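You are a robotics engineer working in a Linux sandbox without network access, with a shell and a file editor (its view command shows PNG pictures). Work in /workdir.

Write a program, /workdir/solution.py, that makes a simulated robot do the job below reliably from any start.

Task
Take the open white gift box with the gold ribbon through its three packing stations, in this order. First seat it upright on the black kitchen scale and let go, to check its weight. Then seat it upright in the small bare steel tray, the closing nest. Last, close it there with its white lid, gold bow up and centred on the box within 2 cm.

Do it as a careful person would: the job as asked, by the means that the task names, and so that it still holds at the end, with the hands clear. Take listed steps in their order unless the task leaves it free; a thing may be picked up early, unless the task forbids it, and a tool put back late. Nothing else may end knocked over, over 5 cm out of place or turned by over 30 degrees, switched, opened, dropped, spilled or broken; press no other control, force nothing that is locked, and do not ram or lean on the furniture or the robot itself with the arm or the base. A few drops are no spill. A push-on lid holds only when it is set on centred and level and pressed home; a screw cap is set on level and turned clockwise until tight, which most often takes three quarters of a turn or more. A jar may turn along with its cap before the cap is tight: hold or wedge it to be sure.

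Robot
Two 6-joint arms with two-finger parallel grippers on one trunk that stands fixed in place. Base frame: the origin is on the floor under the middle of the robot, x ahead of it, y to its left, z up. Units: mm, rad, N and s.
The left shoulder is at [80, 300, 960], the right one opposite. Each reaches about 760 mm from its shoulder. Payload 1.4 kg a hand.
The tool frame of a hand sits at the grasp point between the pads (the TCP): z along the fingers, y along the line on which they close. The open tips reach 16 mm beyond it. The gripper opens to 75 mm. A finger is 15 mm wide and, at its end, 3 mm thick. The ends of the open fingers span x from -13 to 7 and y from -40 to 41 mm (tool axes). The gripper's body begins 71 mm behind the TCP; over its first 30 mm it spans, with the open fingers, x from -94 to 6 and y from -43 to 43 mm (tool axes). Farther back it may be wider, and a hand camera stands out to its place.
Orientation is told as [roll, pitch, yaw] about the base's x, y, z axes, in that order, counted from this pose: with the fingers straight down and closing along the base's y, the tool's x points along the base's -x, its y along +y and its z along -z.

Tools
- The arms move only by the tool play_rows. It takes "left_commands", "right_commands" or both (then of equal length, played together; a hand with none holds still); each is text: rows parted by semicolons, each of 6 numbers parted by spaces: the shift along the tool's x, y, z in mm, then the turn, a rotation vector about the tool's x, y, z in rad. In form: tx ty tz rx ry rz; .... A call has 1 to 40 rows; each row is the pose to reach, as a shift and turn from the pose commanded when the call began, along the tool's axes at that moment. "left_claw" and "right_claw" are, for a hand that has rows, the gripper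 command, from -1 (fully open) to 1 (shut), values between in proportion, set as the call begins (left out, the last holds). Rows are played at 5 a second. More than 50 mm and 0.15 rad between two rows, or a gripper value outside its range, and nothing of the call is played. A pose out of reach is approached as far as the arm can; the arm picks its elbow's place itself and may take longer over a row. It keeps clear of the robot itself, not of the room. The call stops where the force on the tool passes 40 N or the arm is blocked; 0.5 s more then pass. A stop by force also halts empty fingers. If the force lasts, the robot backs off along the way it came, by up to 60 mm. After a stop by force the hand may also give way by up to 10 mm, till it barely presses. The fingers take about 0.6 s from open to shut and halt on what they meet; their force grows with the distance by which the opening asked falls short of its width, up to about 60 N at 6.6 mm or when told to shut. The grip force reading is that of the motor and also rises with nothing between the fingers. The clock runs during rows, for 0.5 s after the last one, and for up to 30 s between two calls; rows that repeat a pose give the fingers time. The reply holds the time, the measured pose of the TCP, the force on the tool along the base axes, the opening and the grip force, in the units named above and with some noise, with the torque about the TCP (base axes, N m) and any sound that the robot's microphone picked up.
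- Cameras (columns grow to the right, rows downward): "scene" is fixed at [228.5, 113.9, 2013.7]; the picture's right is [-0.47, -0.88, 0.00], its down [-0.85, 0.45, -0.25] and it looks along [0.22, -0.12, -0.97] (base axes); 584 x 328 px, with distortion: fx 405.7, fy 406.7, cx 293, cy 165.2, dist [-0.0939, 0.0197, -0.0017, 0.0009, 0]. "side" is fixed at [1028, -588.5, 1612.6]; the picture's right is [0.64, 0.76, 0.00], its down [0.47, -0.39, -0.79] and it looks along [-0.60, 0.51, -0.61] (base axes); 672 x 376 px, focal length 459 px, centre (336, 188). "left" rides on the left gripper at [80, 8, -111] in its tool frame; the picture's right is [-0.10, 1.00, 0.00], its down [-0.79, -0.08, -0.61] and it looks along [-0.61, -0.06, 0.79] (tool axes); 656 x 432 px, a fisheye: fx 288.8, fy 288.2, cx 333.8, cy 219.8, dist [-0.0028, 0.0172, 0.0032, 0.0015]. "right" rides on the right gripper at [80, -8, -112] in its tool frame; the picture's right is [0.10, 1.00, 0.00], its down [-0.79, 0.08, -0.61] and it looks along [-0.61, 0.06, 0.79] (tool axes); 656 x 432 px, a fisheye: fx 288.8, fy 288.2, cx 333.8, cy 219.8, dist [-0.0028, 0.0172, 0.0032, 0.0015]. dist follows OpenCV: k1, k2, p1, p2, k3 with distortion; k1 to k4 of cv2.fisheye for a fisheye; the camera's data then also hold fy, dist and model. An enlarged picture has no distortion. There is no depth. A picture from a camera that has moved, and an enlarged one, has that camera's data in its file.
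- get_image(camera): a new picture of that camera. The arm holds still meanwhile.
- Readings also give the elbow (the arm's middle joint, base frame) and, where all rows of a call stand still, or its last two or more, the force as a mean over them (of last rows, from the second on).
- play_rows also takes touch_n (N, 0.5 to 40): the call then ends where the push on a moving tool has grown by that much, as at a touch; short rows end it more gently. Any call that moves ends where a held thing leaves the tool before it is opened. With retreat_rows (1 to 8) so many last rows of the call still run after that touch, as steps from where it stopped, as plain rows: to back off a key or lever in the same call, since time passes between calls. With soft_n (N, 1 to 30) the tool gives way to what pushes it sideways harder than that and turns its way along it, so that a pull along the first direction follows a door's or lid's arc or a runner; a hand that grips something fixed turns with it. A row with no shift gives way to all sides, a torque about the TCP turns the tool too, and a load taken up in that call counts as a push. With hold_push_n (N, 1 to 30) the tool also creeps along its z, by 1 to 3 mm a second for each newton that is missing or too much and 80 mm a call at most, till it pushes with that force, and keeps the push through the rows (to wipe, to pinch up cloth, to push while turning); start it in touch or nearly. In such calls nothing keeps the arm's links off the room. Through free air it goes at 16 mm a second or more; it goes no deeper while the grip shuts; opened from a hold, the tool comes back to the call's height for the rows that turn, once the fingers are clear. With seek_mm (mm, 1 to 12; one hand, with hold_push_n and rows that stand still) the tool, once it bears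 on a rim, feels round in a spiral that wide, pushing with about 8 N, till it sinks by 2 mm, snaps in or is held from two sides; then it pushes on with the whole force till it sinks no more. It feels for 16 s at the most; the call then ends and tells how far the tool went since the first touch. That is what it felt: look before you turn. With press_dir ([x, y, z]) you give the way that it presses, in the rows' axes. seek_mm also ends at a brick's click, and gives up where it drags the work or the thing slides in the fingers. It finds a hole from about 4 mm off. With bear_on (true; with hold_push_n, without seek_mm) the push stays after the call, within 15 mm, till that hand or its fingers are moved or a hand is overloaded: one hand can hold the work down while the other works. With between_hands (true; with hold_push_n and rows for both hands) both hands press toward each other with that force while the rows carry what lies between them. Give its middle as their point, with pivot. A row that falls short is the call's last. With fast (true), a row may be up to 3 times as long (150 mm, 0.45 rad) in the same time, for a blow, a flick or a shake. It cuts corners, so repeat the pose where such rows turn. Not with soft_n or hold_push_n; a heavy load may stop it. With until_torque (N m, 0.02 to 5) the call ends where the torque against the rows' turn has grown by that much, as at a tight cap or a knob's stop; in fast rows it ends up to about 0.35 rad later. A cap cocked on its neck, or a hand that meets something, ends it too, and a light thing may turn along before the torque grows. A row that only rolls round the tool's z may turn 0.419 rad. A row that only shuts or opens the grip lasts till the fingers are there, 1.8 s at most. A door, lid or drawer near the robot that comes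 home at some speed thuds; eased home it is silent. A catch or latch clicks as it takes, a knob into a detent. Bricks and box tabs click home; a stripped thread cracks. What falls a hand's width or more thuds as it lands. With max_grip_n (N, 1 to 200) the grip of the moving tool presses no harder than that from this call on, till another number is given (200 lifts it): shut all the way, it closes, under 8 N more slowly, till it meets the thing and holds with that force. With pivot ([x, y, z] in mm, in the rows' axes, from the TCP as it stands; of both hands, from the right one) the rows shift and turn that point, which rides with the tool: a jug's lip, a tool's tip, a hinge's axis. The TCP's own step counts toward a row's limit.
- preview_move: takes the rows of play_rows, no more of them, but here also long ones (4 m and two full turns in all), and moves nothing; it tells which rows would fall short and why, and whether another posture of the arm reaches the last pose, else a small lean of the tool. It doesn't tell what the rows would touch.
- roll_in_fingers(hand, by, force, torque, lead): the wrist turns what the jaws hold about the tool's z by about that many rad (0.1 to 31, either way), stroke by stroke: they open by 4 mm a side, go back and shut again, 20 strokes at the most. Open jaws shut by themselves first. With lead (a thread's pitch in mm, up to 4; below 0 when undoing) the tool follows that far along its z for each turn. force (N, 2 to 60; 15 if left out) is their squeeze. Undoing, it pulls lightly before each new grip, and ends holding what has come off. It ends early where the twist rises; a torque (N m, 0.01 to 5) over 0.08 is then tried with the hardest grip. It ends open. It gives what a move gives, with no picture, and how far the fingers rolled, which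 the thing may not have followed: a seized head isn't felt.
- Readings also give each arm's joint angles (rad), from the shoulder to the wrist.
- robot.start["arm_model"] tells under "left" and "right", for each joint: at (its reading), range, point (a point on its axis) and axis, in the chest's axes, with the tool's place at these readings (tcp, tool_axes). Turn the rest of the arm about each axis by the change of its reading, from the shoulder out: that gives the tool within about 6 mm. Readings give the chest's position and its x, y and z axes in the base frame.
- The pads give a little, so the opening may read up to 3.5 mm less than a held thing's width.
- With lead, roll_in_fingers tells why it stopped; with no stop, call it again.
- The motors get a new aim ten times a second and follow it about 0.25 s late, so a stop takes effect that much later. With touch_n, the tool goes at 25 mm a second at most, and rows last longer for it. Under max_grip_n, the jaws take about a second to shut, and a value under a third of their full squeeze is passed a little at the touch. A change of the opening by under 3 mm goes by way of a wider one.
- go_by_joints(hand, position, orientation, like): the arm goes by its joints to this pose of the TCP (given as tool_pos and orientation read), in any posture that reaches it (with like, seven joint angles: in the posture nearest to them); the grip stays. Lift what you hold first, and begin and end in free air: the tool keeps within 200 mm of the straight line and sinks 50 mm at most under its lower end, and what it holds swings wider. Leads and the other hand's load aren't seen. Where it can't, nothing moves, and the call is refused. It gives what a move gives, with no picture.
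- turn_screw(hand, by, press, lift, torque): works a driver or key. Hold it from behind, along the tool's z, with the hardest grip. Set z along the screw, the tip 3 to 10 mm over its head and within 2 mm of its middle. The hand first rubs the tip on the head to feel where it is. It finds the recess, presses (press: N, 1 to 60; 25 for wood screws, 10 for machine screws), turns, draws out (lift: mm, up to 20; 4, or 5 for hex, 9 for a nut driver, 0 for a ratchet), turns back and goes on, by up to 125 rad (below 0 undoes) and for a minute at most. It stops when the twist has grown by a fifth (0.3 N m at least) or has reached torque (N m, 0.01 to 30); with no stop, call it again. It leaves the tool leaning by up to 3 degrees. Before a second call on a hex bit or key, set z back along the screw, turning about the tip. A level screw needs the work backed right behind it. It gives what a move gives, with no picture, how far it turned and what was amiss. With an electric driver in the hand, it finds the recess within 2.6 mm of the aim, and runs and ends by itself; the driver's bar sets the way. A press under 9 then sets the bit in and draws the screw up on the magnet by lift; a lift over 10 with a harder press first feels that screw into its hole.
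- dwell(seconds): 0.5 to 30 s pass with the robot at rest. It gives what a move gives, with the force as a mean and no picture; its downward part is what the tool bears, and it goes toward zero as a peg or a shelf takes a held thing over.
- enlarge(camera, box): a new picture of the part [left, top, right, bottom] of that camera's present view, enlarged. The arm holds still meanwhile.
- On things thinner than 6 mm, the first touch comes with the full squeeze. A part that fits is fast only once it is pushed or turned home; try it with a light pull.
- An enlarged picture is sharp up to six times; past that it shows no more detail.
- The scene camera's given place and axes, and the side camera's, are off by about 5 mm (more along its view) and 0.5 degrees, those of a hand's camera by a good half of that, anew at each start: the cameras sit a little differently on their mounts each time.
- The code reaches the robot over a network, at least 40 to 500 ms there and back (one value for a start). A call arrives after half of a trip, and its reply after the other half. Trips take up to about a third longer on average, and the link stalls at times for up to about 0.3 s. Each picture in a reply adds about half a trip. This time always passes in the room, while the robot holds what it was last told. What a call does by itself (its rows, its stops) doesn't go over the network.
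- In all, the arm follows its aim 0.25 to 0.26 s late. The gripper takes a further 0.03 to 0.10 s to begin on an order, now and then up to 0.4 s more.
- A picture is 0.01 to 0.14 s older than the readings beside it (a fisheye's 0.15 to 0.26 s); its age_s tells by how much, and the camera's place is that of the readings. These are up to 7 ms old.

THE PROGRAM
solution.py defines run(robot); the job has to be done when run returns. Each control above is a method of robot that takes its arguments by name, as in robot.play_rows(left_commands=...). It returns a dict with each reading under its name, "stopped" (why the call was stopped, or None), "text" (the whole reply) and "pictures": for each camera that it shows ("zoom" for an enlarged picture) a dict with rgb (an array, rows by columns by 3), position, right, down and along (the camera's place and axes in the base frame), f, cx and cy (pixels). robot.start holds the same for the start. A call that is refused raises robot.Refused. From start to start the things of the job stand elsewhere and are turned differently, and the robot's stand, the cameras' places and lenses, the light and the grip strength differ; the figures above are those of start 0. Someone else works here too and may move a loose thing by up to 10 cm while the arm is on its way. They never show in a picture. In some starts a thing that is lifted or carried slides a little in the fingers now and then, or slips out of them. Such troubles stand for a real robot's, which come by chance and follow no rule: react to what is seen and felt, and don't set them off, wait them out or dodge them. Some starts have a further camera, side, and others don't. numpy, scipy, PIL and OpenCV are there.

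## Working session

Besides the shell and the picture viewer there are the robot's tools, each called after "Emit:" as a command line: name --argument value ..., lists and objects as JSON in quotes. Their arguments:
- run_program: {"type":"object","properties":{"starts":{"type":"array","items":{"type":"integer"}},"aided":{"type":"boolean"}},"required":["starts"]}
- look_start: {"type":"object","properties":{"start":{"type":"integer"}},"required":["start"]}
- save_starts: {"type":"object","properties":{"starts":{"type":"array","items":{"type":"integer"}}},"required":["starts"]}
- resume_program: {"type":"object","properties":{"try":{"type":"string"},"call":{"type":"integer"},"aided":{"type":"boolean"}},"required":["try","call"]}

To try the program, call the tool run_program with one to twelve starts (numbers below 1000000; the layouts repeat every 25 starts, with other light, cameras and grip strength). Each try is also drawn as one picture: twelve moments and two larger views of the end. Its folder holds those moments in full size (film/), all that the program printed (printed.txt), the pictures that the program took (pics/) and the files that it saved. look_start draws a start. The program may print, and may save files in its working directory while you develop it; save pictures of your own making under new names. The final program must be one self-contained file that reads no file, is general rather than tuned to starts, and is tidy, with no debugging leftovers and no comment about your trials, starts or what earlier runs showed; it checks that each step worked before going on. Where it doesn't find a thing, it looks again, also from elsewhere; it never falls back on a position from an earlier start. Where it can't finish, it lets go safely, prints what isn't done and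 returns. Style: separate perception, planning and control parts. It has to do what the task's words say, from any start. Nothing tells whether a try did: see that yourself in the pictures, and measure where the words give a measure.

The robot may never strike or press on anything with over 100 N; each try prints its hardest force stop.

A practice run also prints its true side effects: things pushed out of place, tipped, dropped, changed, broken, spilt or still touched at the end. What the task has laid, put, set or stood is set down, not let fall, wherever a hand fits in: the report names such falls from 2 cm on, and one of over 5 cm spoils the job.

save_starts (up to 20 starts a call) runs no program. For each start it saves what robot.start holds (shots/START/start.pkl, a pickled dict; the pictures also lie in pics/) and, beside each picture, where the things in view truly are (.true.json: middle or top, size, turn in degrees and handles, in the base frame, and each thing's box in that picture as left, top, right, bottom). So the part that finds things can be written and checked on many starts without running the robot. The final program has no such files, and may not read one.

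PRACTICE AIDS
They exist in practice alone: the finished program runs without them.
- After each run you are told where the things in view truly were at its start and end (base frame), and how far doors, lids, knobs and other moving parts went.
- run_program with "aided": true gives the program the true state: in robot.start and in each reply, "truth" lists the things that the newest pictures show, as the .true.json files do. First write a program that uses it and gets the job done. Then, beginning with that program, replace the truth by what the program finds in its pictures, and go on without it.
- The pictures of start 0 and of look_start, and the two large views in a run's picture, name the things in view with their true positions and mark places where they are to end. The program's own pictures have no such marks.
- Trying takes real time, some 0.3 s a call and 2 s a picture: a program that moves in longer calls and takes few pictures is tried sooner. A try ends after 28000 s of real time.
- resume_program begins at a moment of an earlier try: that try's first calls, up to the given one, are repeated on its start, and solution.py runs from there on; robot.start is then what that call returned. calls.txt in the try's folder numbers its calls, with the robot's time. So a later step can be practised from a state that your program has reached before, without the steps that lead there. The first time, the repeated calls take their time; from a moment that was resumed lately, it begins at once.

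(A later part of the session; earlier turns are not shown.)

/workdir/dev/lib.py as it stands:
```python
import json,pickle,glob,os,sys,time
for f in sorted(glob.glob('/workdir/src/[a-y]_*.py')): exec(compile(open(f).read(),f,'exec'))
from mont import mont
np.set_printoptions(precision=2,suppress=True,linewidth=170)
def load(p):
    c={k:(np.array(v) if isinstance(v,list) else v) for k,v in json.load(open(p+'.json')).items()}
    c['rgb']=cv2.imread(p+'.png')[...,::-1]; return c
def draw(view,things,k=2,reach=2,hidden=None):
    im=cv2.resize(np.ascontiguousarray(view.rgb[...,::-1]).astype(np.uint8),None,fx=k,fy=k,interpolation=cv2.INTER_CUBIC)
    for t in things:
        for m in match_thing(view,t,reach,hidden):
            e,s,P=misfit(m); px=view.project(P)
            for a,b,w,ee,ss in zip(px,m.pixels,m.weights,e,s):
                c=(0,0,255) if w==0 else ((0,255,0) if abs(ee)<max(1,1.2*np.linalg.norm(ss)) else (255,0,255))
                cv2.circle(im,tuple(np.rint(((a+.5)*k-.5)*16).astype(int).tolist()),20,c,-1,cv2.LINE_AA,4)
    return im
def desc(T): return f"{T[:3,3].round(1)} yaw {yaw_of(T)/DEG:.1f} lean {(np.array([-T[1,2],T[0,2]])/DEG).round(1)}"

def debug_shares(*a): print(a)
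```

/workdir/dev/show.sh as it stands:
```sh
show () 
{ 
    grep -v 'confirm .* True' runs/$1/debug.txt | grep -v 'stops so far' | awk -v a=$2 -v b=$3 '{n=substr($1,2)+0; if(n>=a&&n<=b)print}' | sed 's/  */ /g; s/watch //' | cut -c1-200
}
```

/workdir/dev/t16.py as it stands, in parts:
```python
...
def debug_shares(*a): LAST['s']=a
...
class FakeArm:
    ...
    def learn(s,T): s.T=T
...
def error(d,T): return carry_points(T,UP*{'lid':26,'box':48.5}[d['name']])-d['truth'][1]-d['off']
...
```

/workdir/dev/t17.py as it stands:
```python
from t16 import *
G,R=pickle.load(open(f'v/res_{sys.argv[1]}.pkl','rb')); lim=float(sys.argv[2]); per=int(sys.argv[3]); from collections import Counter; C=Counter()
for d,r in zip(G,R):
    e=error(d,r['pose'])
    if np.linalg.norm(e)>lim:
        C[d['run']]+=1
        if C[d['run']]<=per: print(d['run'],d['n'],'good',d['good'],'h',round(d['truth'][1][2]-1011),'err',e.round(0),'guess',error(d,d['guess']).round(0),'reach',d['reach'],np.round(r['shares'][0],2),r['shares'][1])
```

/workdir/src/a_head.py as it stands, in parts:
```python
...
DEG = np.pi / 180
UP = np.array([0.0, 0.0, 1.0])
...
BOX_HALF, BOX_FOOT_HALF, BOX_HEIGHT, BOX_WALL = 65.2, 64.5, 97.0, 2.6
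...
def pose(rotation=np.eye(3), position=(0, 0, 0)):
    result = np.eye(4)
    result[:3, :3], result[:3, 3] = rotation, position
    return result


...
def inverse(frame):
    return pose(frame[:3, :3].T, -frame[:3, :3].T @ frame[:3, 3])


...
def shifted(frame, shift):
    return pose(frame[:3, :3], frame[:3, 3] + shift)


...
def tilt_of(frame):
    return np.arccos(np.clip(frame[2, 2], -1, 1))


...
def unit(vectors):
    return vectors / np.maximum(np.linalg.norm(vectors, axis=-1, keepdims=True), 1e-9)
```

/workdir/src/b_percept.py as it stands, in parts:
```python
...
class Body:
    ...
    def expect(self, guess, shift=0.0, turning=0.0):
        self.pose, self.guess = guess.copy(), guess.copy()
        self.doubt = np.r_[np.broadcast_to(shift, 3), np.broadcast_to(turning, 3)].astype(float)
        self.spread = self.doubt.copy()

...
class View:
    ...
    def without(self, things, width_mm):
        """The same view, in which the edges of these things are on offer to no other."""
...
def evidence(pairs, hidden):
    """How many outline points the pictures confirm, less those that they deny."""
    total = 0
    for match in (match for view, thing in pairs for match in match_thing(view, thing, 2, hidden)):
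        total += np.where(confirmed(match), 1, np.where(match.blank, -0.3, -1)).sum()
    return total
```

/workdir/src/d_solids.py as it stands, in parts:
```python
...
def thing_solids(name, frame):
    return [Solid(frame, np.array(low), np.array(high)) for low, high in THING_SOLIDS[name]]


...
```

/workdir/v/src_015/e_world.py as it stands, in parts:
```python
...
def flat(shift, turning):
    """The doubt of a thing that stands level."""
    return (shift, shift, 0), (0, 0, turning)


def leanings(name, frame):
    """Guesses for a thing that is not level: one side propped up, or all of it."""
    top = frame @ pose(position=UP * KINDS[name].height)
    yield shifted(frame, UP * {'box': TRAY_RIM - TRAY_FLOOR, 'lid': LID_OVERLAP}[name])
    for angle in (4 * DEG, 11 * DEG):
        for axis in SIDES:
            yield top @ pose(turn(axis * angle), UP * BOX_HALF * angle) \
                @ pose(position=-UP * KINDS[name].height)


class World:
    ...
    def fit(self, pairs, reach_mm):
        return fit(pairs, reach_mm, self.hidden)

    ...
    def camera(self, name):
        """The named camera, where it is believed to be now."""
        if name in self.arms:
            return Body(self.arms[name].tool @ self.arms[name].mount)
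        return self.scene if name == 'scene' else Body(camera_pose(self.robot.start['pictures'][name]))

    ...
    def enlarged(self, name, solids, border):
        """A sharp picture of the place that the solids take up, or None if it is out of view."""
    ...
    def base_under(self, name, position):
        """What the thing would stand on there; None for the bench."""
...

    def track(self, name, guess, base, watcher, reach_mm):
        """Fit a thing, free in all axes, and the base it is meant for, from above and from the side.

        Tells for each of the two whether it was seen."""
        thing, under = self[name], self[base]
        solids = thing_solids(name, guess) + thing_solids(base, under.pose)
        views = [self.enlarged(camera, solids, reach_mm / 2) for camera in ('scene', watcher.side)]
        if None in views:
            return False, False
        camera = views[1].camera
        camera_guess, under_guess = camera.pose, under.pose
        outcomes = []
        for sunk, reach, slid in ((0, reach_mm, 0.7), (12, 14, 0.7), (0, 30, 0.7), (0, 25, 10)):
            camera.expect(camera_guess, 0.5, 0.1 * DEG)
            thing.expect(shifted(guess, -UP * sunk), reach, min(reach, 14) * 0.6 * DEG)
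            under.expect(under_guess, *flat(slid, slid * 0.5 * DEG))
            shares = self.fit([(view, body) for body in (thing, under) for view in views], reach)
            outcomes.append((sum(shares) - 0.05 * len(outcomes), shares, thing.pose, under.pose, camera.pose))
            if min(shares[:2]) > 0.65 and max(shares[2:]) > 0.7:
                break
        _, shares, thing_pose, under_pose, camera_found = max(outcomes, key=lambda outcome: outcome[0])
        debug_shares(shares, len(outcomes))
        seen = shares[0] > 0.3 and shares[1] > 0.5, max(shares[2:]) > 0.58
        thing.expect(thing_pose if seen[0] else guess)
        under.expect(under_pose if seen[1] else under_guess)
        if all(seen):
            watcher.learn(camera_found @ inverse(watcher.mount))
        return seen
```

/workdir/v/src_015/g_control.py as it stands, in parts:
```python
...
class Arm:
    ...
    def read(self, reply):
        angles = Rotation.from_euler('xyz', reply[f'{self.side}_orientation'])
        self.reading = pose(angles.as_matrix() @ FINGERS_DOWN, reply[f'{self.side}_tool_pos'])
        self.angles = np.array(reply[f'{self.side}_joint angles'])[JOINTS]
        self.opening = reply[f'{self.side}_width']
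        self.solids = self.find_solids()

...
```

```bash
cd /workdir; python3 - <<'E'
p='src/e_world.py'; s=open(p).read()
a=s.index('    def track(self')
s=s[:a]+'''    # ---- things on the move

    def follow(self, view, support, rider):
        """Follow a support that may have slid a little, and take the thing that stands on it along."""
        before = support.pose
        support.expect(before, *flat(5, 2 * DEG))
        share = self.fit([(view, support)], 7)[0]
        support.expect(support.pose if share > 0.6 else before)
        rider.expect(support.pose @ inverse(before) @ rider.pose)

    def track(self, name, guess, base, watcher, reach_mm):
        """Fit a thing, free in all axes, and the base it is meant for, from above and from the side.

        Tells for each of the two whether it was seen."""
        thing, under = self[name], self[base]
        thing.expect(guess)
        solids = thing_solids(name, guess) + thing_solids(base, under.pose)
        views = [self.enlarged(camera, solids, reach_mm / 2) for camera in ('scene', watcher.side)]
        if None in views:
            return False, False
        at_rest, support = [under], self.base_under(base, under.pose[:3, 3])
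        if support:
            self.follow(views[0], self[support], under)
            at_rest.append(self[support])
        under_guess = under.pose
        best = Tracker(self, name, views, at_rest, reach_mm).best()
        debug_shares(best.shares, best.tries)
        covered = base == 'box' and best.thing[2, 3] < under_guess[2, 3] + BOX_HEIGHT
        seen = best.shares[0] > 0.3 and best.shares[1] > 0.5, max(best.shares[2:]) > (0.35 if covered else 0.58)
        thing.expect(best.thing if seen[0] else guess)
        under.expect(best.base if seen[1] else under_guess)
        if all(seen):
            watcher.learn(best.camera @ inverse(watcher.mount))
        return seen


# shares: of the thing from above and from the side, then of the base; the rest are fitted poses.
Outcome = namedtuple('Outcome', 'merit shares thing base camera tries')


class Tracker:
    """Competing fits of a moving thing and its base to a view from above and one from the side."""

    def __init__(self, world, name, views, at_rest, reach_mm):
        self.world, self.name, self.reach_mm = world, name, reach_mm
        self.thing, self.base, self.camera = world[name], at_rest[0], views[1].camera
        self.guess, self.base_guess, self.camera_guess = self.thing.pose, self.base.pose, self.camera.pose
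        self.pairs = [(view, body) for body in (self.thing, self.base) for view in views]
        self.unclaimed = [(view.without(at_rest, 3.5), self.thing) for view in views]
        self.outcomes = []

    def attempt(self, start, reach_mm, side_first=False, base_doubt=0.7):
        """Close in from start without the edges of the things at rest, then settle on all edges."""
        doubt = max(reach_mm, self.reach_mm)
        self.thing.expect(start, doubt, min(doubt, 14) * 0.6 * DEG)
        self.base.expect(self.base_guess, *flat(base_doubt, base_doubt * 0.5 * DEG))
        self.camera.expect(self.camera_guess, 0.5, 0.1 * DEG)
        self.world.fit(self.unclaimed[side_first:] + self.pairs[2:], reach_mm)
        shares = self.world.fit(self.pairs, 2)
        surprise = np.linalg.norm(self.thing.pose[:3, 3] - self.guess[:3, 3]) / (self.reach_mm / 2)
        merit = evidence(self.pairs, self.world.hidden) - 3 * np.log1p(surprise ** 2) - 0.5 * base_doubt
        self.outcomes.append(Outcome(merit, shares, self.thing.pose, self.base.pose, self.camera.pose, len(self.outcomes) + 1))

    def leader(self):
        return max(self.outcomes, key=lambda outcome: outcome.merit)

    def convinces(self, above, aside):
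        shares = self.leader().shares
        return shares[0] > above and shares[1] > aside and max(shares[2:]) > 0.7

    def best(self):
        """Try the likely starts, and the unlikely ones only while no fit convinces."""
        guess, reach = self.guess, self.reach_mm
        farther = unit((guess[:3, 3] - self.camera_guess[:3, 3]) * (1, 1, 0)) * reach
        for start in ((guess, reach), (guess, reach, True), (shifted(guess, farther), reach),
                      (guess, 30), (guess, 25, False, 10)):
            self.attempt(*start)
            if self.convinces(0.75, 0.85):
                return self.leader()
        self.attempt(self.leader().thing, 8)
        for start in (shifted(guess, -12 * UP), *leanings(self.name, guess, (12 * DEG,))):
            if min(self.leader().shares[0] + 0.25, self.leader().shares[1]) > 0.72:
                break
            self.attempt(start, 14)
        return self.leader()
'''
s=s.replace('''def leanings(name, frame):
    """Guesses for a thing that is not level: one side propped up, or all of it."""''','''def leanings(name, frame, angles=(4 * DEG, 11 * DEG)):
    """Guesses for a thing that is not level: one side propped up, or all of it."""''').replace("    for angle in (4 * DEG, 11 * DEG):\n","    for angle in angles:\n")
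open(p,'w').write(s)
E
sed -n '/^def leanings/,/^class World/p' src/e_world.py
export OMP_NUM_THREADS=1 OPENBLAS_NUM_THREADS=1; time python3 dev/t19.py lid box 14 c; python3 dev/t17.py c 4 4
```

```text
def leanings(name, frame, angles=(4 * DEG, 11 * DEG)):
    """Guesses for a thing that is not level: one side propped up, or all of it."""
    top = frame @ pose(position=UP * KINDS[name].height)
    yield shifted(frame, UP * {'box': TRAY_RIM - TRAY_FLOOR, 'lid': LID_OVERLAP}[name])
    for angle in angles:
        for axis in SIDES:
            yield top @ pose(turn(axis * angle), UP * BOX_HALF * angle) \
                @ pose(position=-UP * KINDS[name].height)


class World:
80 483 new [0.69 1.   1.52 1.91] >4: 7 >8: 2 | old [ 0.71  1.11  6.01 15.11] 58 41
thing unseen 2 base unseen 0 time 0.95
[('014_start18', 3), ('012_start10', 2), ('014_start19', 1), ('015_start20', 1)]
012_start10 125 good 13 h 32 err [0. 4. 0.] guess [ 0.  0. -0.] reach 6 [0.53 0.92 0.65 0.85] 4
012_start10 131 good 13 h 41 err [0. 4. 0.] guess [ 0. -0. -0.] reach 8 [0.52 0.95 0.62 0.89] 6
014_start18 128 good 66 h 64 err [6. 1. 9.] guess [6. 1. 9.] reach 14 [0.83 0.   0.92 0.98] 4
014_start18 131 good 66 h 42 err [-0. -2.  9.] guess [ 1.  0. 11.] reach 8 [0.57 0.7  0.86 0.96] 6
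014_start18 140 good 66 h 50 err [-0. -6. -0.] guess [ 1. -2.  1.] reach 14 [0.78 0.89 0.71 0.98] 1
014_start19 156 good 88 h 49 err [-1.  4.  2.] guess [-0.  1.  2.] reach 14 [0.96 0.81 0.   0.99] 1
015_start20 279 good 19 h 66 err [1. 1. 5.] guess [ 2. -4.  4.] reach 14 [0.91 0.91 0.99 0.98] 1
real	5m48.766s
user	11m25.540s
sys	0m1.422s
```

```bash
cd /workdir; export OMP_NUM_THREADS=1 OPENBLAS_NUM_THREADS=1; python3 dev/t19.py box tray 14 d; python3 dev/t17.py d 3 4;  python3 dev/t19.py box scale 14 e; python3 dev/t17.py e 3 4
```

```text
42 242 new [ 0.54  0.79  9.04 12.87] >4: 25 >8: 25 | old [0.53 0.74 1.11 4.37] 13 12
thing unseen 2 base unseen 0 time 0.31
[('015_start24', 21), ('015_start11', 2), ('013_start11', 1), ('014_start11', 1)]
013_start11 80 good 4 h -9 err [ 2. -2. 22.] guess [4. 5. 7.] reach 14 [0.97 0.96 0.65 0.97] 1
014_start11 114 good 7 h -30 err [ -3.   2. -10.] guess [ 5.  0. 16.] reach 14 [0.65 0.87 1.   0.99] 4
015_start11 86 good 2 h -10 err [ 1. -1. 10.] guess [ 4.  4. -4.] reach 14 [0.86 0.97 0.6  0.95] 1
015_start11 89 good 2 h -48 err [ -1.   1. -10.] guess [-3.  1.  5.] reach 6 [0.86 0.95 1.   0.95] 1
015_start24 77 good 21 h -29 err [ -3.   8. -10.] guess [-5.  4.  2.] reach 14 [0.96 0.93 0.99 0.74] 6
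015_start24 80 good 21 h -41 err [ -3.  10. -10.] guess [-3.  9. -9.] reach 6 [0.97 0.92 0.98 0.72] 1
015_start24 83 good 21 h -40 err [-3.  8. -9.] guess [ -3.   9. -10.] reach 6 [0.94 0.94 0.97 0.73] 1
015_start24 85 good 21 h -40 err [ 4. 10. -5.] guess [-3.  8. -9.] reach 10 [0.79 0.93 0.97 0.77] 1
35 178 new [0.64 1.48 2.97 3.28] >4: 1 >8: 0 | old [0.49 0.7  0.9  1.34] 3 0
thing unseen 0 base unseen 0 time 0.24
[('012_start13', 1)]
012_start13 40 good 18 h -28 err [-0.  0. -3.] guess [ 0.  0. -3.] reach 6 [0.97 0.96 0.99 0.8 ] 1
012_start13 46 good 18 h -33 err [-0.  1. -4.] guess [-0.  0. -4.] reach 5 [0.97 0.98 1.   0.71] 1
012_start13 52 good 18 h -29 err [-0.  0. -3.] guess [-0.  1. -3.] reach 6 [0.97 0.97 0.99 0.73] 1
012_start13 55 good 18 h -33 err [-0.  0. -3.] guess [-0.  0. -4.] reach 5 [0.97 0.98 1.   0.69] 1
012_start17 61 good 12 h -20 err [ 1. -0. -3.] guess [ 1.  0. -3.] reach 8 [0.98 0.97 0.76 1.  ] 1
012_start17 67 good 12 h -33 err [ 1.  0. -3.] guess [ 0.  0. -3.] reach 5 [0.99 0.97 0.74 1.  ] 1
012_start17 70 good 12 h -32 err [-0.  0. -3.] guess [ 0.  0. -4.] reach 5 [0.99 0.98 0.74 1.  ] 1
012_start17 76 good 12 h -23 err [ 0. -1. -3.] guess [ 0. -1. -4.] reach 6 [0.99 0.96 0.84 1.  ] 1
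015_start14 52 good 4 h -35 err [ 0.  0. -3.] guess [3. 1. 2.] reach 8 [1.   0.94 0.79 0.57] 1
```

```bash
cd /workdir; . dev/show.sh; show 015_start24 50 260 | cut -c1-165 | grep -v 'moved?' | grep -v '^\[[0-9]*\] \(at grasp\)' | head -64
```

```text
[52] done box [583.3 205.9 928.5] y0.4 l[ 0.2 -0.2] off [2.3 1. ] h 0.5 [0.99 0.97 0.99 1. ]x1 | T ([581.0, 202.0, 976.0], -90.0, 0, 928.0) | lag [2.3 1.6 1.3] w 75.
[60] orient right True tries 1 [0.38 0.87 0.82 0.73]x0 shift [-2.5 0.5 2.7] twist [ 0.2 -0.8 -3.1]
[62] sight left box True tries 1 [0.98 0.02 1. 0. ]x0 shift [ 7.6 4.4 -1.8] twist [-0.8 0.6 0.5]
[64] sight left box True tries 1 [0.97]x0 shift [ 7.4 2.5 -1.9] twist [-0.6 0.6 0.8]
[67] sight left box True tries 1 [0.97]x0 shift [ 6. 3. -1.1] twist [-0.3 -0.3 0.6]
[70] gripped box [583.1 206. 928. ] y0.4 l[ 0. -0.] off [197.2 192.4] h 14.0 | T ([582.0, 201.0, 977.0], -90.0, 0, 928.0) | lag [-3. -1.1 -0.4] w 2.4 g [-1. 64. 67.]
[73] box [584.3 205.8 966.8] y-0.1 l[ 0.2 -0.2] off [198.2 192.8] h 52.8 [0.97 0.86 1. 0.87]x1 | T ([582.0, 202.0, 1015.0], -90.0, 0, 966.0) | lag [-3.7 -1.2 -2.1] w
[77] box [478.7 -6.1 940.9] y19.0 l[2.1 0.6] off [2.4 3.8] h 26.9 [0.86 0.92 0.99 0.78]x1 | T ([474.0, -7.0, 982.0], -71.0, 2, 930.0) | lag [-2.2 1.5 -5.4] w 2.4 g [
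[80] box [481.2 -9.8 930.6] y19.6 l[ 0.1 -0.7] off [2.8 1.5] h 16.6 [0.75 0.91 0.98 0.74]x1 | T ([475.0, -9.0, 970.0], -70.0, 1, 921.0) | lag [-0.8 1.5 -4.5] w 2.4 g
[83] box [482.7 -13.6 932.2] y19.9 l[-0.9 -1.4] off [2.7 3.4] h 18.2 [0.74 0.93 0.67 0.75]x1 | T ([475.0, -9.0, 971.0], -70.0, 2, 921.0) | lag [1.2 1.4 8.2] w 2.4 g 
[85] box [482.7 -14.1 932.5] y19.7 l[-0.8 -1.4] off [2.7 2.9] h 18.5 [0.83 0.94 0.59 0.76]x1 | T ([475.0, -9.0, 971.0], -70.0, 2, 921.0) | lag [1.2 1.4 8.2] w 2.4 g 
[88] box [479.9 -15.1 933.2] y20.0 l[-0.2 0.2] off [1.5 1.1] h 19.2 [0.85 0.94 0.61 0.76]x1 | T ([473.0, -8.0, 972.0], -69.0, 1, 922.0) | lag [-2. 1.2 -3.4] w 2.4 g 
[91] box [484.8 -13.6 932.8] y19.6 l[-0.9 -1.4] off [4.7 2.5] h 18.8 [0.8 0.95 0.59 0.79]x1 | T ([477.0, -8.0, 972.0], -70.0, 2, 921.0) | lag [0.7 0.6 9.9] w 2.4 g [
[93] box [484.9 -13.5 933. ] y19.5 l[-0.9 -1.3] off [4.6 2.6] h 19.0 [0.84 0.94 0.59 0.81]x1 | T ([477.0, -8.0, 972.0], -70.0, 2, 921.0) | lag [0.7 0.6 9.9] w 2.4 g 
[96] box [481.1 -14.8 933.5] y19.8 l[-0.3 -0.4] off [1. 1.] h 19.5 [0.8 0.95 0.58 0.81]x1 | T ([473.0, -7.0, 972.0], -70.0, 1, 921.0) | lag [-1.6 1.6 -2.9] w 2.4 g [
[99] box [484.3 -13.8 932.5] y19.9 l[-0.2 -1. ] off [4.5 3.3] h 18.5 [0.83 0.94 0.62 0.78]x1 | T ([477.0, -9.0, 971.0], -70.0, 1, 921.0) | lag [ 1.8 0.2 10.9] w 2.4 
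[101] box [484.2 -13.7 932.6] y19.8 l[-0.3 -1. ] off [4.3 3.6] h 18.6 [0.82 0.94 0.74 0.8 ]x1 | T ([477.0, -9.0, 971.0], -70.0, 1, 921.0) | lag [ 1.8 0.2 10.9] w 2.4
[104] box [482.1 -14.2 933.7] y19.9 l[-0.4 -0.2] off [1.9 1.5] h 19.7 [0.79 0.94 0.6 0.81]x1 | T ([475.0, -7.0, 972.0], -70.0, 1, 921.0) | lag [-0.8 1.4 -2.3] w 2.4 
[107] box [484.6 -13.6 932.6] y19.8 l[-0. -0.9] off [4.7 1.7] h 18.6 [0.82 0.93 0.6 0.8 ]x1 | T ([477.0, -7.0, 971.0], -70.0, 1, 921.0) | lag [1.5 1.6 0.8] w 2.4 g [
[110] box [483.9 -13.7 932.9] y19.7 l[-0.2 -1. ] off [3.8 1.6] h 18.9 [0.83 0.93 0.58 0.76]x1 | T ([476.0, -7.0, 971.0], -70.0, 1, 921.0) | lag [1.7 1.3 1.2] w 2.4 g
[113] box [483.6 -14. 933.7] y19.3 l[-1. -1.2] off [3.3 1.9] h 19.7 [0.87 0.94 0.59 0.81]x1 | T ([476.0, -7.0, 972.0], -70.0, 2, 921.0) | lag [ 3.9 1.7 15.4] w 2.4 g
[115] box [483.5 -14.1 933.8] y19.3 l[-1. -1.2] off [3.2 2. ] h 19.8 [0.87 0.94 0.6 0.8 ]x1 | T ([476.0, -7.0, 972.0], -70.0, 2, 921.0) | lag [ 3.9 1.7 15.4] w 2.4 g
[118] box [483.5 -13.8 933.3] y19.7 l[-0.2 -0.6] off [3.2 0.8] h 19.3 [0.83 0.93 0.57 0.81]x1 | T ([476.0, -7.0, 971.0], -70.0, 1, 921.0) | lag [2.1 2.5 0.8] w 2.4 g
[121] box [483.5 -13.8 933.4] y19.6 l[-0.6 -1.2] off [3.2 1.4] h 19.4 [0.79 0.93 0.58 0.8 ]x1 | T ([476.0, -7.0, 971.0], -70.0, 2, 921.0) | lag [ 3.5 2.4 15.5] w 2.4
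[123] box [483.5 -14. 933.3] y19.5 l[-0.6 -1.1] off [3.1 1.4] h 19.3 [0.86 0.95 0.6 0.8 ]x1 | T ([476.0, -7.0, 971.0], -70.0, 2, 921.0) | lag [ 3.5 2.4 15.5] w 2.4 g
[126] box [481. -14.8 933.3] y19.8 l[-0.1 -0.2] off [0.6 1. ] h 19.3 [0.84 0.94 0.59 0.81]x1 | T ([474.0, -8.0, 971.0], -70.0, 1, 921.0) | lag [1.7 1.7 2.2] w 2.4 g 
[129] box [483.3 -14.3 933.6] y19.6 l[-0.8 -1.1] off [2.8 1.3] h 19.6 [0.79 0.94 0.57 0.8 ]x1 | T ([475.0, -7.0, 972.0], -70.0, 2, 921.0) | lag [ 3.1 2.2 16.1] w 2.4
[139] TROUBLE the box does not go down onto the tray 
[147] orient right False tries 9 [0. 0.78 0.12 0. ]x0 shift [ 0.2 -8. 9.3] twist [ 0.2 -1.7 -2.6]
[147] TROUBLE the right hand does not see the things where they were 
[149] confirm box False [0.38, 0.57, 0.64, 0.61, 0.66, 0.65, 0.52, 0.69, 0.66, 0.53, 0.53] [502.8 -6.6 911.1] y20.0 l[ 2.3 -7.7]
[151] confirm box False [0.48, 0.48, 0.48, 0.48, 0.65, 0.48, 0.48, 0.48, 0.48, 0.78, 0.75] [ 489. -320. 928.] y24.0 l[-0. 0.]
[152] confirm box False [0.48, 0.48, 0.63, 0.78, 0.66, 0.78, 0.78, 0.48, 0.47, 0.65, 0.8] [ 489. -323. 910.] y20.0 l[-0. 0.]
[159] orient right True tries 1 [0.42 0.86 0.87 0.72]x0 shift [-0.6 0.5 3.6] twist [ 0.5 -0.8 -3.1]
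[161] sight left box True tries 1 [1. 0.02 1. 0. ]x0 shift [ 7.5 4.3 -1.2] twist [-0.7 0.6 0.6]
[163] sight left box True tries 1 [0.96]x0 shift [6.8 2.6 0.7] twist [-0.6 0.5 0.7]
[166] sight left box True tries 1 [0.96]x0 shift [ 6.4 2.9 -1.4] twist [-0. -0.1 0.5]
[170] gripped box [582.7 212.2 928. ] y1.6 l[ 0. -0.] off [197.1 197. ] h 14.0 | T ([580.0, 208.0, 977.0], -89.0, 0, 928.0) | lag [ 0.9 -1.5 3. ] w 2.4 g [ 1. 64. 68
[173] box [577.7 214.4 958.3] y0.9 l[0.8 1.2] off [193.3 202. ] h 44.3 [0.97 0.9 1. 0.86]x1 | T ([576.0, 210.0, 1007.0], -89.0, 2, 955.0) | lag [-3.2 -1.4 -6.1] w 2.
[177] box [478.4 -2.3 941.7] y19.5 l[1.7 1.2] off [2.2 7.3] h 27.7 [0.88 0.93 0.99 0.76]x1 | T ([475.0, -8.0, 990.0], -71.0, 2, 938.0) | lag [-1.4 1.8 -8. ] w 2.4 g 
[180] box [479.5 -10.6 932.3] y19.4 l[0.4 0.3] off [0.5 1.7] h 18.3 [0.93 0.88 0.99 0.72]x1 | T ([475.0, -15.0, 980.0], -71.0, 1, 930.0) | lag [ -0.2 0.8 -10.1] w 2.
[183] box [478.9 -9.3 923.8] y20.1 l[0.3 0. ] off [0.4 0.5] h 9.8 [0.97 0.9 0.99 0.71]x1 | T ([474.0, -14.0, 972.0], -70.0, 1, 923.0) | lag [-0.9 0.9 -8.2] w 2.4 g [
[186] box [477.6 -7.8 928.1] y20.2 l[0.5 0.2] off [1.1 2.3] h 14.1 [0.97 0.89 1. 0.71]x1 | T ([473.0, -12.0, 976.0], -70.0, 1, 926.0) | lag [ -2.1 1.8 -14.1] w 2.4 g
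[189] box [478.1 -10.3 932.6] y20.0 l[-0.2 0. ] off [1. 0.8] h 18.6 [0.98 0.9 0.97 0.72]x1 | T ([474.0, -14.0, 981.0], -70.0, 1, 931.0) | lag [-1.3 0.7 -7.9] w 2.4 g
[192] box [478. -10.2 916.8] y19.7 l[-0.2 -0.2] off [1.1 0.4] h 2.8 [0.98 0.95 0.98 0.65]x1 | T ([473.0, -14.0, 965.0], -71.0, 0, 916.0) | lag [-2. 0.3 -8.7] w 2.4 g
[195] box [479.6 -10.9 914.9] y19.7 l[-0.4 -0.6] off [0.4 1.6] h 0.9 [0.95 0.94 0.97 0.71]x1 | T ([475.0, -14.0, 963.0], -71.0, 0, 914.0) | lag [-2.1 -0. -3.6] w 2.4
[202] done box [478.7 -9.7 914.4] y19.8 l[ 0.1 -0.4] off [0.2 0.5] h 0.4 [0.98 0.94 0.96 0.71]x1 | T ([474.0, -14.0, 962.0], -71.0, 0, 914.0) | lag [ 0.8 -0.3 -0.8] 
[210] orient left True tries 1 [0.97 0.85 0.91 0.99]x0 shift [ 5.7 -1.5 -1.9] twist [-0.9 0.8 0.4]
[212] sight right lid True tries 1 [0.92 0. 0.2 0.8 ]x0 shift [ 3.3 -0.7 1. ] twist [-0.9 -0.9 -2.6]
[214] sight right lid True tries 1 [0.9]x0 shift [ 3.2 -0.1 5.3] twist [-0.3 -1. -2.9]
[217] sight right lid True tries 1 [0.82]x0 shift [3.3 0.6 2.3] twist [ 0.1 -0.5 -2.9]
[220] gripped lid [ 497.4 -335.8 910. ] y22.7 l[ 0. -0.] off [ 96.2 316.6] h -75.0 | T ([490.0, -339.0, 936.0], -157.0, 0, 910.0) | lag [1.1 0.6 4.7] w 17.0 g [-5. -
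[223] lid [ 504.8 -326.2 1045.5] y20.5 l[ 8.3 -15. ] off [ 72. 292.6] h 60.5 [0.94 0.67 0.96 0.99]x1 | T ([492.0, -336.0, 1069.0], -160.0, 17, 1021.0) | lag [-1.4 0.
[231] TROUBLE with this grip the box is out of reach 
[239] orient left True tries 1 [1. 0.68 0.88 1. ]x0 shift [ 5.7 -1.4 -1.6] twist [-1. 0.8 0.4]
[241] sight right lid True tries 1 [0.93 0. 0.16 0.84]x0 shift [ 3.4 -0.6 0.1] twist [-1. -0.5 -2.5]
[243] sight right lid True tries 1 [0.91]x0 shift [ 3.4 -0.3 3.9] twist [-0.7 -0.6 -2.7]
[246] sight right lid True tries 1 [0.81]x0 shift [2.6 0.8 1.9] twist [ 0.1 -0.2 -2.8]
[249] gripped lid [ 507.4 -329.3 910. ] y21.1 l[ 0. -0.] off [ 82.7 312. ] h -75.0 | T ([500.0, -332.0, 936.0], -159.0, 0, 910.0) | lag [1.5 0.8 5.1] w 17.0 g [-5. -
[252] lid [ 502.3 -326. 1055.3] y21.2 l[-0.3 1.6] off [ 66.4 287.7] h 70.3 [0.95 0.86 0.94 0.99]x1 | T ([497.0, -332.0, 1081.0], -159.0, 1, 1053.0) | lag [-1.3 0.9 -
[256] lid [ 462.4 -28.1 1055.3] y19.9 l[ 4.5 -2.5] off [0.6 7.8] h 70.3 [0.92 0.79 0.68 0.99]x1 | T ([458.0, -38.0, 1079.0], -161.0, 6, 1044.0) | lag [-2.2 -2.2 3.7]
[259] lid [ 471.3 -21.2 1033.8] y19.5 l[ 5.6 -2. ] off [1.2 0.5] h 48.8 [0.88 0.93 0. 0.98]x1 | T ([468.0, -32.0, 1058.0], -161.0, 6, 1021.0) | lag [-1.7 -1.9 2.9] w
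```

```bash
cd /workdir; python3 - <<'E'
import sys; sys.path.insert(0,'dev')
from t16 import *
for tag in 'dec':
    G,R=pickle.load(open(f'v/res_{tag}.pkl','rb'))
    S=[(d,r) for d,r in zip(G,R) if d['run'][:3] in ('014','015')]
    z=np.array([(error(d,r['pose'])+d['off'])[2] for d,r in S]); o=np.array([(error(d,d['old'][0])+d['off'])[2] for d,r in S])
    t=np.array([tilt_of(r['pose'])/DEG-d['truth'][3] for d,r in S]); to=np.array([tilt_of(d['old'][0])/DEG-d['truth'][3] for d,r in S])
    print(tag,len(S),'z new',np.percentile(z,[0,5,50,95,100]),'old',np.percentile(o,[0,5,50,95,100]),'tilt',np.percentile(abs(t),[50,95,100]),np.percentile(abs(to),[50,95,100]))
    for (d,r),v,w in zip(S,z,o):
        if abs(v)>3.5: print('  ',d['run'],d['n'],round(v,1),round(w,1),np.round(r['shares'][0],2),r['shares'][1])
    for d,r in pickle.load(open(f'v/seq_{tag}.pkl','rb')):
        if d['near'] and not all(r['seen']): print('  unseen',d['run'],d['n'],np.round(r['shares'][0],2),np.round(d['old'][2],2))
E
```

```text
d 148 z new [-9.43 -1.04  0.    1.46 18.43] old [-9.4  -1.05 -0.02  9.86 18.45] tilt [0.37 0.84 1.24] [0.37 0.84 1.24]
   014_start11 114 -9.4 -9.4 [0.65 0.87 1.   0.99] 4
   015_start11 86 18.4 18.4 [0.86 0.97 0.6  0.95] 1
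   015_start24 85 4.5 10.0 [0.79 0.93 0.97 0.77] 1
   015_start24 88 3.9 9.7 [0.67 0.95 0.98 0.75] 2
  unseen 014_start11 117 [0.5  0.   0.45 0.99] [0.1  0.   0.32 0.98]
  unseen 015_start11 92 [0.65 0.11 1.   0.87] [0.64 0.16 1.   0.88]
e 90 z new [-2.13 -0.79  0.01  0.92  1.42] old [-1.16 -0.81  0.01  0.92  1.43] tilt [0.32 0.75 0.87] [0.33 0.76 0.87]
c 281 z new [0.17 0.61 1.38 2.57 9.67] old [-1.88  0.63  1.49  3.71 13.51] tilt [0.39 1.09 9.95] [0.38 3.29 6.82]
   014_start16 562 3.7 3.7 [0.78 0.79 0.22 0.9 ] 3
   014_start18 128 9.6 -0.6 [0.83 0.   0.92 0.98] 4
   014_start18 131 9.7 1.5 [0.57 0.7  0.86 0.96] 6
   015_start20 137 3.5 3.5 [0.92 0.9  1.   0.94] 1
   015_start20 279 6.2 6.2 [0.91 0.91 0.99 0.98] 1
  unseen 014_start18 128 [0.83 0.   0.92 0.98] [0.73 0.86 0.92 0.98]
  unseen 015_start18 126 [0.28 0.75 0.86 0.97] [0.64 0.27 0.9  0.98]
```

```bash
cd /workdir; . dev/show.sh; show 015_start11 78 112 | cut -c1-210 | grep -v 'moved?' | head -12; echo; show 015_start20 125 260 | cut -c1-175 | grep -v 'moved?' | grep -v '^\[[0-9]*\] \(at grasp\|sight\)' | head -30
```

```text
[78] at grasp box [631.8 146.2 928. ] y-0.4 l[ 0. -0.] off [ 55.3 214.2] h 14.0 | T ([630.0, 148.0, 976.0], -90.0, 0, 928.0) | lag [-1. 0.8 -1.9] w 74.5 g [ 0. 64. 77.] 60.0
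[79] gripped box [631.8 146.2 928. ] y-0.4 l[ 0. -0.] off [ 55.3 214.2] h 14.0 | T ([631.0, 152.0, 976.0], -90.0, 0, 928.0) | lag [-0.5 1.1 -0. ] w 2.6 g [ 1. 65. 78.] 60.0
[82] box [627.1 150.5 959.3] y-0.3 l[0.5 1.3] off [ 51.1 218.8] h 45.3 [0.95 0.93 1. 1. ]x1 | T ([627.0, 152.0, 1008.0], -90.0, 1, 957.0) | lag [-3.8 0.7 -8.6] w 2.6 g [ 1. 61. 79.] 60.0
[86] box [586.1 -71.5 971.1] y2.1 l[-3.9 -1.7] off [3.4 4.9] h 57.1 [0.89 0.96 0.6 0.95]x1 | T ([582.0, -65.0, 1001.0], -88.0, 3, 949.0) | lag [-0.3 4. 4.4] w 2.6 g [ 5. 65. 70.] 59.0
[89] box [592.5 -67.4 913.3] y3.0 l[ 0.2 -0.4] off [4.6 1.1] h -0.7 [0.86 0.94 1. 0.95]x1 | T ([591.0, -66.0, 963.0], -87.0, 0, 914.0) | lag [ 1.1 3.3 -1.9] w 2.3 g [ 4. 65. 84.] 57.5
[99] TROUBLE the box is not where it should be [0.64 0.16 1. 0.88]x4
[107] orient left True tries 1 [0.93 0.91 0.87 0.67]x0 shift [-10.1 -20. 12.4] twist [ 2.2 -4.7 -2.9]

[130] gripped lid [ 451.4 -241.7 910. ] y146.9 l[-0. -0.] off [225. 279.4] h -75.0 | T ([452.0, -238.0, 936.0], 147.0, 0, 910.0) | lag [-0.9 -0.6 0.1] w 17.0 g [ 5. 0. 46.] 45
[133] lid [ 450.3 -240.9 1061.4] y146.7 l[-0.9 -0.1] off [202.5 255.1] h 76.4 [0.96 0.69 0.97 0.96]x1 | T ([450.0, -239.0, 1087.0], 147.0, 0, 1060.0) | lag [-2.2 -2.3 -0.5] w 
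[137] lid [ 471.6 -29.1 1056.6] y-152.7 l[4.6 1. ] off [ 1.9 10.8] h 71.6 [0.92 0.9 1. 0.94]x1 | T ([471.0, -29.0, 1079.0], -153.0, 7, 1043.0) | lag [-2.9 -2.5 4.8] w 17.0 g [
[140] lid [ 483.3 -23.5 1031.8] y-152.8 l[ 6.8 -1.8] off [2.6 2. ] h 46.8 [0.93 0.83 0.99 0.96]x1 | T ([482.0, -24.0, 1056.0], -153.0, 8, 1017.0) | lag [-0.3 -1.9 4. ] w 17.0 
[143] lid [ 480.9 -20.7 1027.6] y-152.8 l[ 5.3 -1.7] off [0.9 0.1] h 42.6 [0.88 0.84 0.99 0.96]x1 | T ([480.0, -20.0, 1052.0], -153.0, 7, 1015.0) | lag [-1.6 -1.3 3.4] w 17.0 
[146] lid [ 486.5 -6.5 1011.9] y-152.9 l[ 5. -1.] off [0.7 0.6] h 26.9 [0.58 0.95 0.87 0.88]x4 | T ([486.0, -6.0, 1035.0], -153.0, 6, 1000.0) | lag [-0.8 0.5 15.4] w 17.0 g [ 
[150] lid [ 484.1 -17.8 1033.4] y-154.4 l[2.2 0.3] off [6.3 3.2] h 48.4 [0.53 0.79 0.99 0.95]x4 | T ([484.0, -9.0, 1059.0], -153.0, 3, 1028.0) | lag [-1.7 -2.2 0.9] w 17.0 g [
[153] lid [ 485.3 -22.4 1032.7] y-151.6 l[ 4.6 -2.5] off [5.1 4.9] h 47.7 [0.64 0.67 0.99 0.95]x2 | T ([480.0, -14.0, 1058.0], -152.0, 7, 1020.0) | lag [-1.3 -3.2 4. ] w 17.0 
[156] lid [ 483.2 -23.1 1026.6] y-153.1 l[ 5. -2.1] off [2.6 5.4] h 41.6 [0.78 0.65 1. 0.97]x3 | T ([477.0, -12.0, 1053.0], -154.0, 7, 1015.0) | lag [-2.2 -3.3 3.1] w 17.0 g [
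[159] lid [ 482.9 -23.3 1027.4] y-153.2 l[ 4.8 -2.1] off [2.4 4.7] h 42.4 [0.72 0.62 0.99 0.97]x3 | T ([475.0, -9.0, 1054.0], -154.0, 8, 1016.0) | lag [-2.6 -3.5 3. ] w 17.0 g
[162] lid [ 475.5 -4.3 1032.9] y-154.3 l[ 7.2 -0.6] off [ 3.4 19. ] h 47.9 [0.93 0.83 0.97 0.95]x3 | T ([475.0, -5.0, 1057.0], -154.0, 8, 1018.0) | lag [-2.7 -2.2 4.5] w 17.0 
[165] lid [ 480.4 -21.6 1035.4] y-153.4 l[ 5.5 -2. ] off [0.5 1.8] h 50.4 [0.86 0.86 1. 0.96]x1 | T ([479.0, -21.0, 1059.0], -153.0, 7, 1022.0) | lag [-2.6 -2.6 3.9] w 17.0 g 
[168] lid [ 487.5 -4.1 1012.3] y-153.0 l[ 4.7 -1. ] off [0.5 1.2] h 27.3 [0.73 0.94 0.84 0.8 ]x3 | T ([486.0, -3.0, 1035.0], -153.0, 5, 1000.0) | lag [-1.6 0.5 15.8] w 17.0 g 
[172] lid [ 489.2 -15.4 1029.8] y-153.3 l[ 1.6 -0.2] off [3.6 3.2] h 44.8 [0.49 0.66 1. 0.96]x4 | T ([486.0, -7.0, 1056.0], -154.0, 3, 1025.0) | lag [-1.1 -2.5 -1.3] w 17.0 g 
[175] lid [ 487.4 -21.3 1030.6] y-153.1 l[ 2.2 -1.6] off [0.9 7.6] h 45.6 [0.72 0.64 1. 0.95]x4 | T ([481.0, -7.0, 1058.0], -154.0, 5, 1024.0) | lag [-2.6 -2.8 3.6] w 17.0 g [
[178] lid [ 478.5 -2.8 1040.2] y-154.4 l[ 4.9 -0.2] off [ 3.6 17.4] h 55.2 [0.92 0.8 0.96 0.97]x3 | T ([478.0, -2.0, 1064.0], -154.0, 6, 1029.0) | lag [-2.8 -2.1 6.1] w 17.0 g
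[181] lid [ 483.8 -14.9 1037.1] y-153.6 l[ 3.5 -1.1] off [1.4 2.4] h 52.1 [0.91 0.85 0.92 0.95]x1 | T ([483.0, -14.0, 1062.0], -154.0, 4, 1029.0) | lag [-2.3 -1.6 7.1] w 17.0 
[184] lid [ 484.1 -13.9 1025.9] y-153.2 l[ 3.6 -0.7] off [1.7 0.7] h 40.9 [0.77 0.93 0.93 0.97]x1 | T ([484.0, -12.0, 1051.0], -153.0, 4, 1018.0) | lag [-2.8 -1.8 2.7] w 17.0 
[187] lid [ 494.4 -8.8 1016.6] y-154.4 l[ 2.1 -2.6] off [5.4 3.9] h 31.6 [0.84 0.94 0.4 0.9 ]x1 | T ([493.0, -7.0, 1041.0], -154.0, 3, 1010.0) | lag [ 1.2 -2.5 20.2] w 17.0 g 
[191] lid [ 489.6 -15.6 1034.2] y-153.9 l[-0.4 -1. ] off [6.5 2.8] h 49.2 [0.54 0.9 1. 0.95]x4 | T ([487.0, -9.0, 1060.0], -154.0, 1, 1032.0) | lag [-2.7 -4. 0.9] w 17.0 g [ 3
[194] lid [ 484.2 -14.4 1031.7] y-153.8 l[ 5.8 -1. ] off [1. 4.8] h 46.7 [0.91 0.77 0.95 0.95]x3 | T ([483.0, -14.0, 1056.0], -154.0, 6, 1019.0) | lag [-2.6 -3.4 3.8] w 17.0 g
[197] lid [ 488.3 -16. 1028.7] y-153.5 l[ 5.7 -1.5] off [1.6 0.8] h 43.7 [0.88 0.85 1. 0.94]x1 | T ([488.0, -15.0, 1052.0], -153.0, 6, 1015.0) | lag [-0.9 -2.8 4.5] w 17.0 g [
[200] lid [ 492.5 -1.5 1012.9] y-153.0 l[ 5.2 -1.5] off [0.3 1.5] h 27.9 [0.63 0.94 0.82 0.87]x4 | T ([491.0, -1.0, 1036.0], -153.0, 6, 1001.0) | lag [-0.4 -0.5 17.4] w 17.0 g
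[204] lid [ 489. -2.5 1036.1] y-153.4 l[3.4 0.2] off [ 7.8 11.9] h 51.1 [0.62 0.93 0.95 0.95]x4 | T ([490.0, -3.0, 1061.0], -153.0, 3, 1030.0) | lag [-0.5 -1.9 1.7] w 17.0 g [
[207] lid [ 490.4 -16.6 1033.7] y-153.3 l[ 3.6 -1.4] off [2.1 2. ] h 48.7 [0.95 0.92 1. 0.96]x1 | T ([490.0, -15.0, 1059.0], -153.0, 4, 1026.0) | lag [-1.4 -2.7 6.9] w 17.0 g 
[210] lid [ 489. -13.3 1028.1] y-153.1 l[ 3.9 -1.6] off [0.4 0.8] h 43.1 [0.74 0.92 1. 0.93]x1 | T ([488.0, -12.0, 1052.0], -153.0, 4, 1019.0) | lag [-1.5 -2.2 4.9] w 17.0 g [
[213] lid [ 493.9 -0.5 1011.3] y-153.6 l[ 4.4 -1.2] off [0.7 2.2] h 26.3 [0.78 0.94 0.79 0.83]x1 | T ([493.0, 1.0, 1036.0], -154.0, 5, 1002.0) | lag [-0.2 0.4 16. ] w 17.0 g [
[217] lid [ 489.5 -2.1 1038.9] y-154.1 l[2.6 0.6] off [ 5.6 11.9] h 53.9 [0.6 0.94 0.95 0.95]x4 | T ([491.0, -3.0, 1064.0], -154.0, 2, 1034.0) | lag [-1.2 -2.4 0.9] w 17.0 g [
[220] lid [ 492. -14.2 1032. ] y-153.5 l[ 2.7 -1.6] off [0.3 2.5] h 47.0 [0.88 0.93 0.99 0.96]x1 | T ([491.0, -12.0, 1057.0], -153.0, 3, 1025.0) | lag [-2.6 -2.6 5.2] w 17.0 g
[223] lid [ 492. -14.2 1028.6] y-153.5 l[ 2.8 -1.2] off [1.4 3.3] h 43.6 [0.73 0.93 0.99 0.95]x1 | T ([490.0, -9.0, 1054.0], -154.0, 4, 1022.0) | lag [-2.4 -2.5 6.1] w 17.0 g 
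```

```bash
cd /workdir; python3 dev/t14.py 015_start20 143 146 168 213 2>&1 | cut -c1-220; sed -n '/^HOOK/p;/^def over_seat/,/^def [a-z_]*(/p' src/f_plan.py | head -40
```

```text
143 [0.88 0.86 0.99 0.94] box [484.2 -12.3 913.8] yaw 27.3 lean [-0.1  0.3] rel [ -7.3  -6.  113.7] yaw -0.2 lean [ 4.  -4.2] z [ 7.19 16.96 16.43 26.21]
146 [0.73 0.88 0.92 0.91] box [486.2  -7.6 912.9] yaw 27.3 lean [-0.3  0.3] rel [-0.  2. 97.] yaw -0.7 lean [ 4.9 -3.5] z [-9.91 -1.74  1.66  9.83]
168 [0.73 0.92 0.93 0.91] box [488.   -6.6 914.2] yaw 27.3 lean [-1.3 -0.4] rel [ 0.   2.  95.7] yaw -0.8 lean [ 5.8 -3.3] z [-11.95  -4.47   1.79   9.28]
213 [0.74 0.94 0.9  0.92] box [494.8  -3.5 913.5] yaw 26.4 lean [-0.8 -0.3] rel [ 0.7  1.8 97.8] yaw -0.2 lean [ 4.2 -3.2] z [-7.94 -0.4   1.97  9.51]
HOOK_LEAN, HOOK_SLOPE, HOOK_PUSH = 4 * DEG, 0.5, 2.0
def over_seat(seat, corner, height):
    """A thing's pose on its way down, at a height above its seat.

    The leading corner dips outside the box's rim and drifts inward, so that the two sides of the
    skirt next to it catch the box and centre it. Once all four sides overlap, the lid levels out."""
    caught = LID_OVERLAP - 2
    share = ramp(height, 6, caught)
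    drift = HOOK_SLOPE * (max(height, caught) - LID_OVERLAP) - HOOK_PUSH
    return seat @ pose(turn(np.cross(UP, corner) * HOOK_LEAN * share), corner * drift * share + UP * height)


def plan_transfer(arm, name, place, skew, goals, lift_z, obstacles):
```

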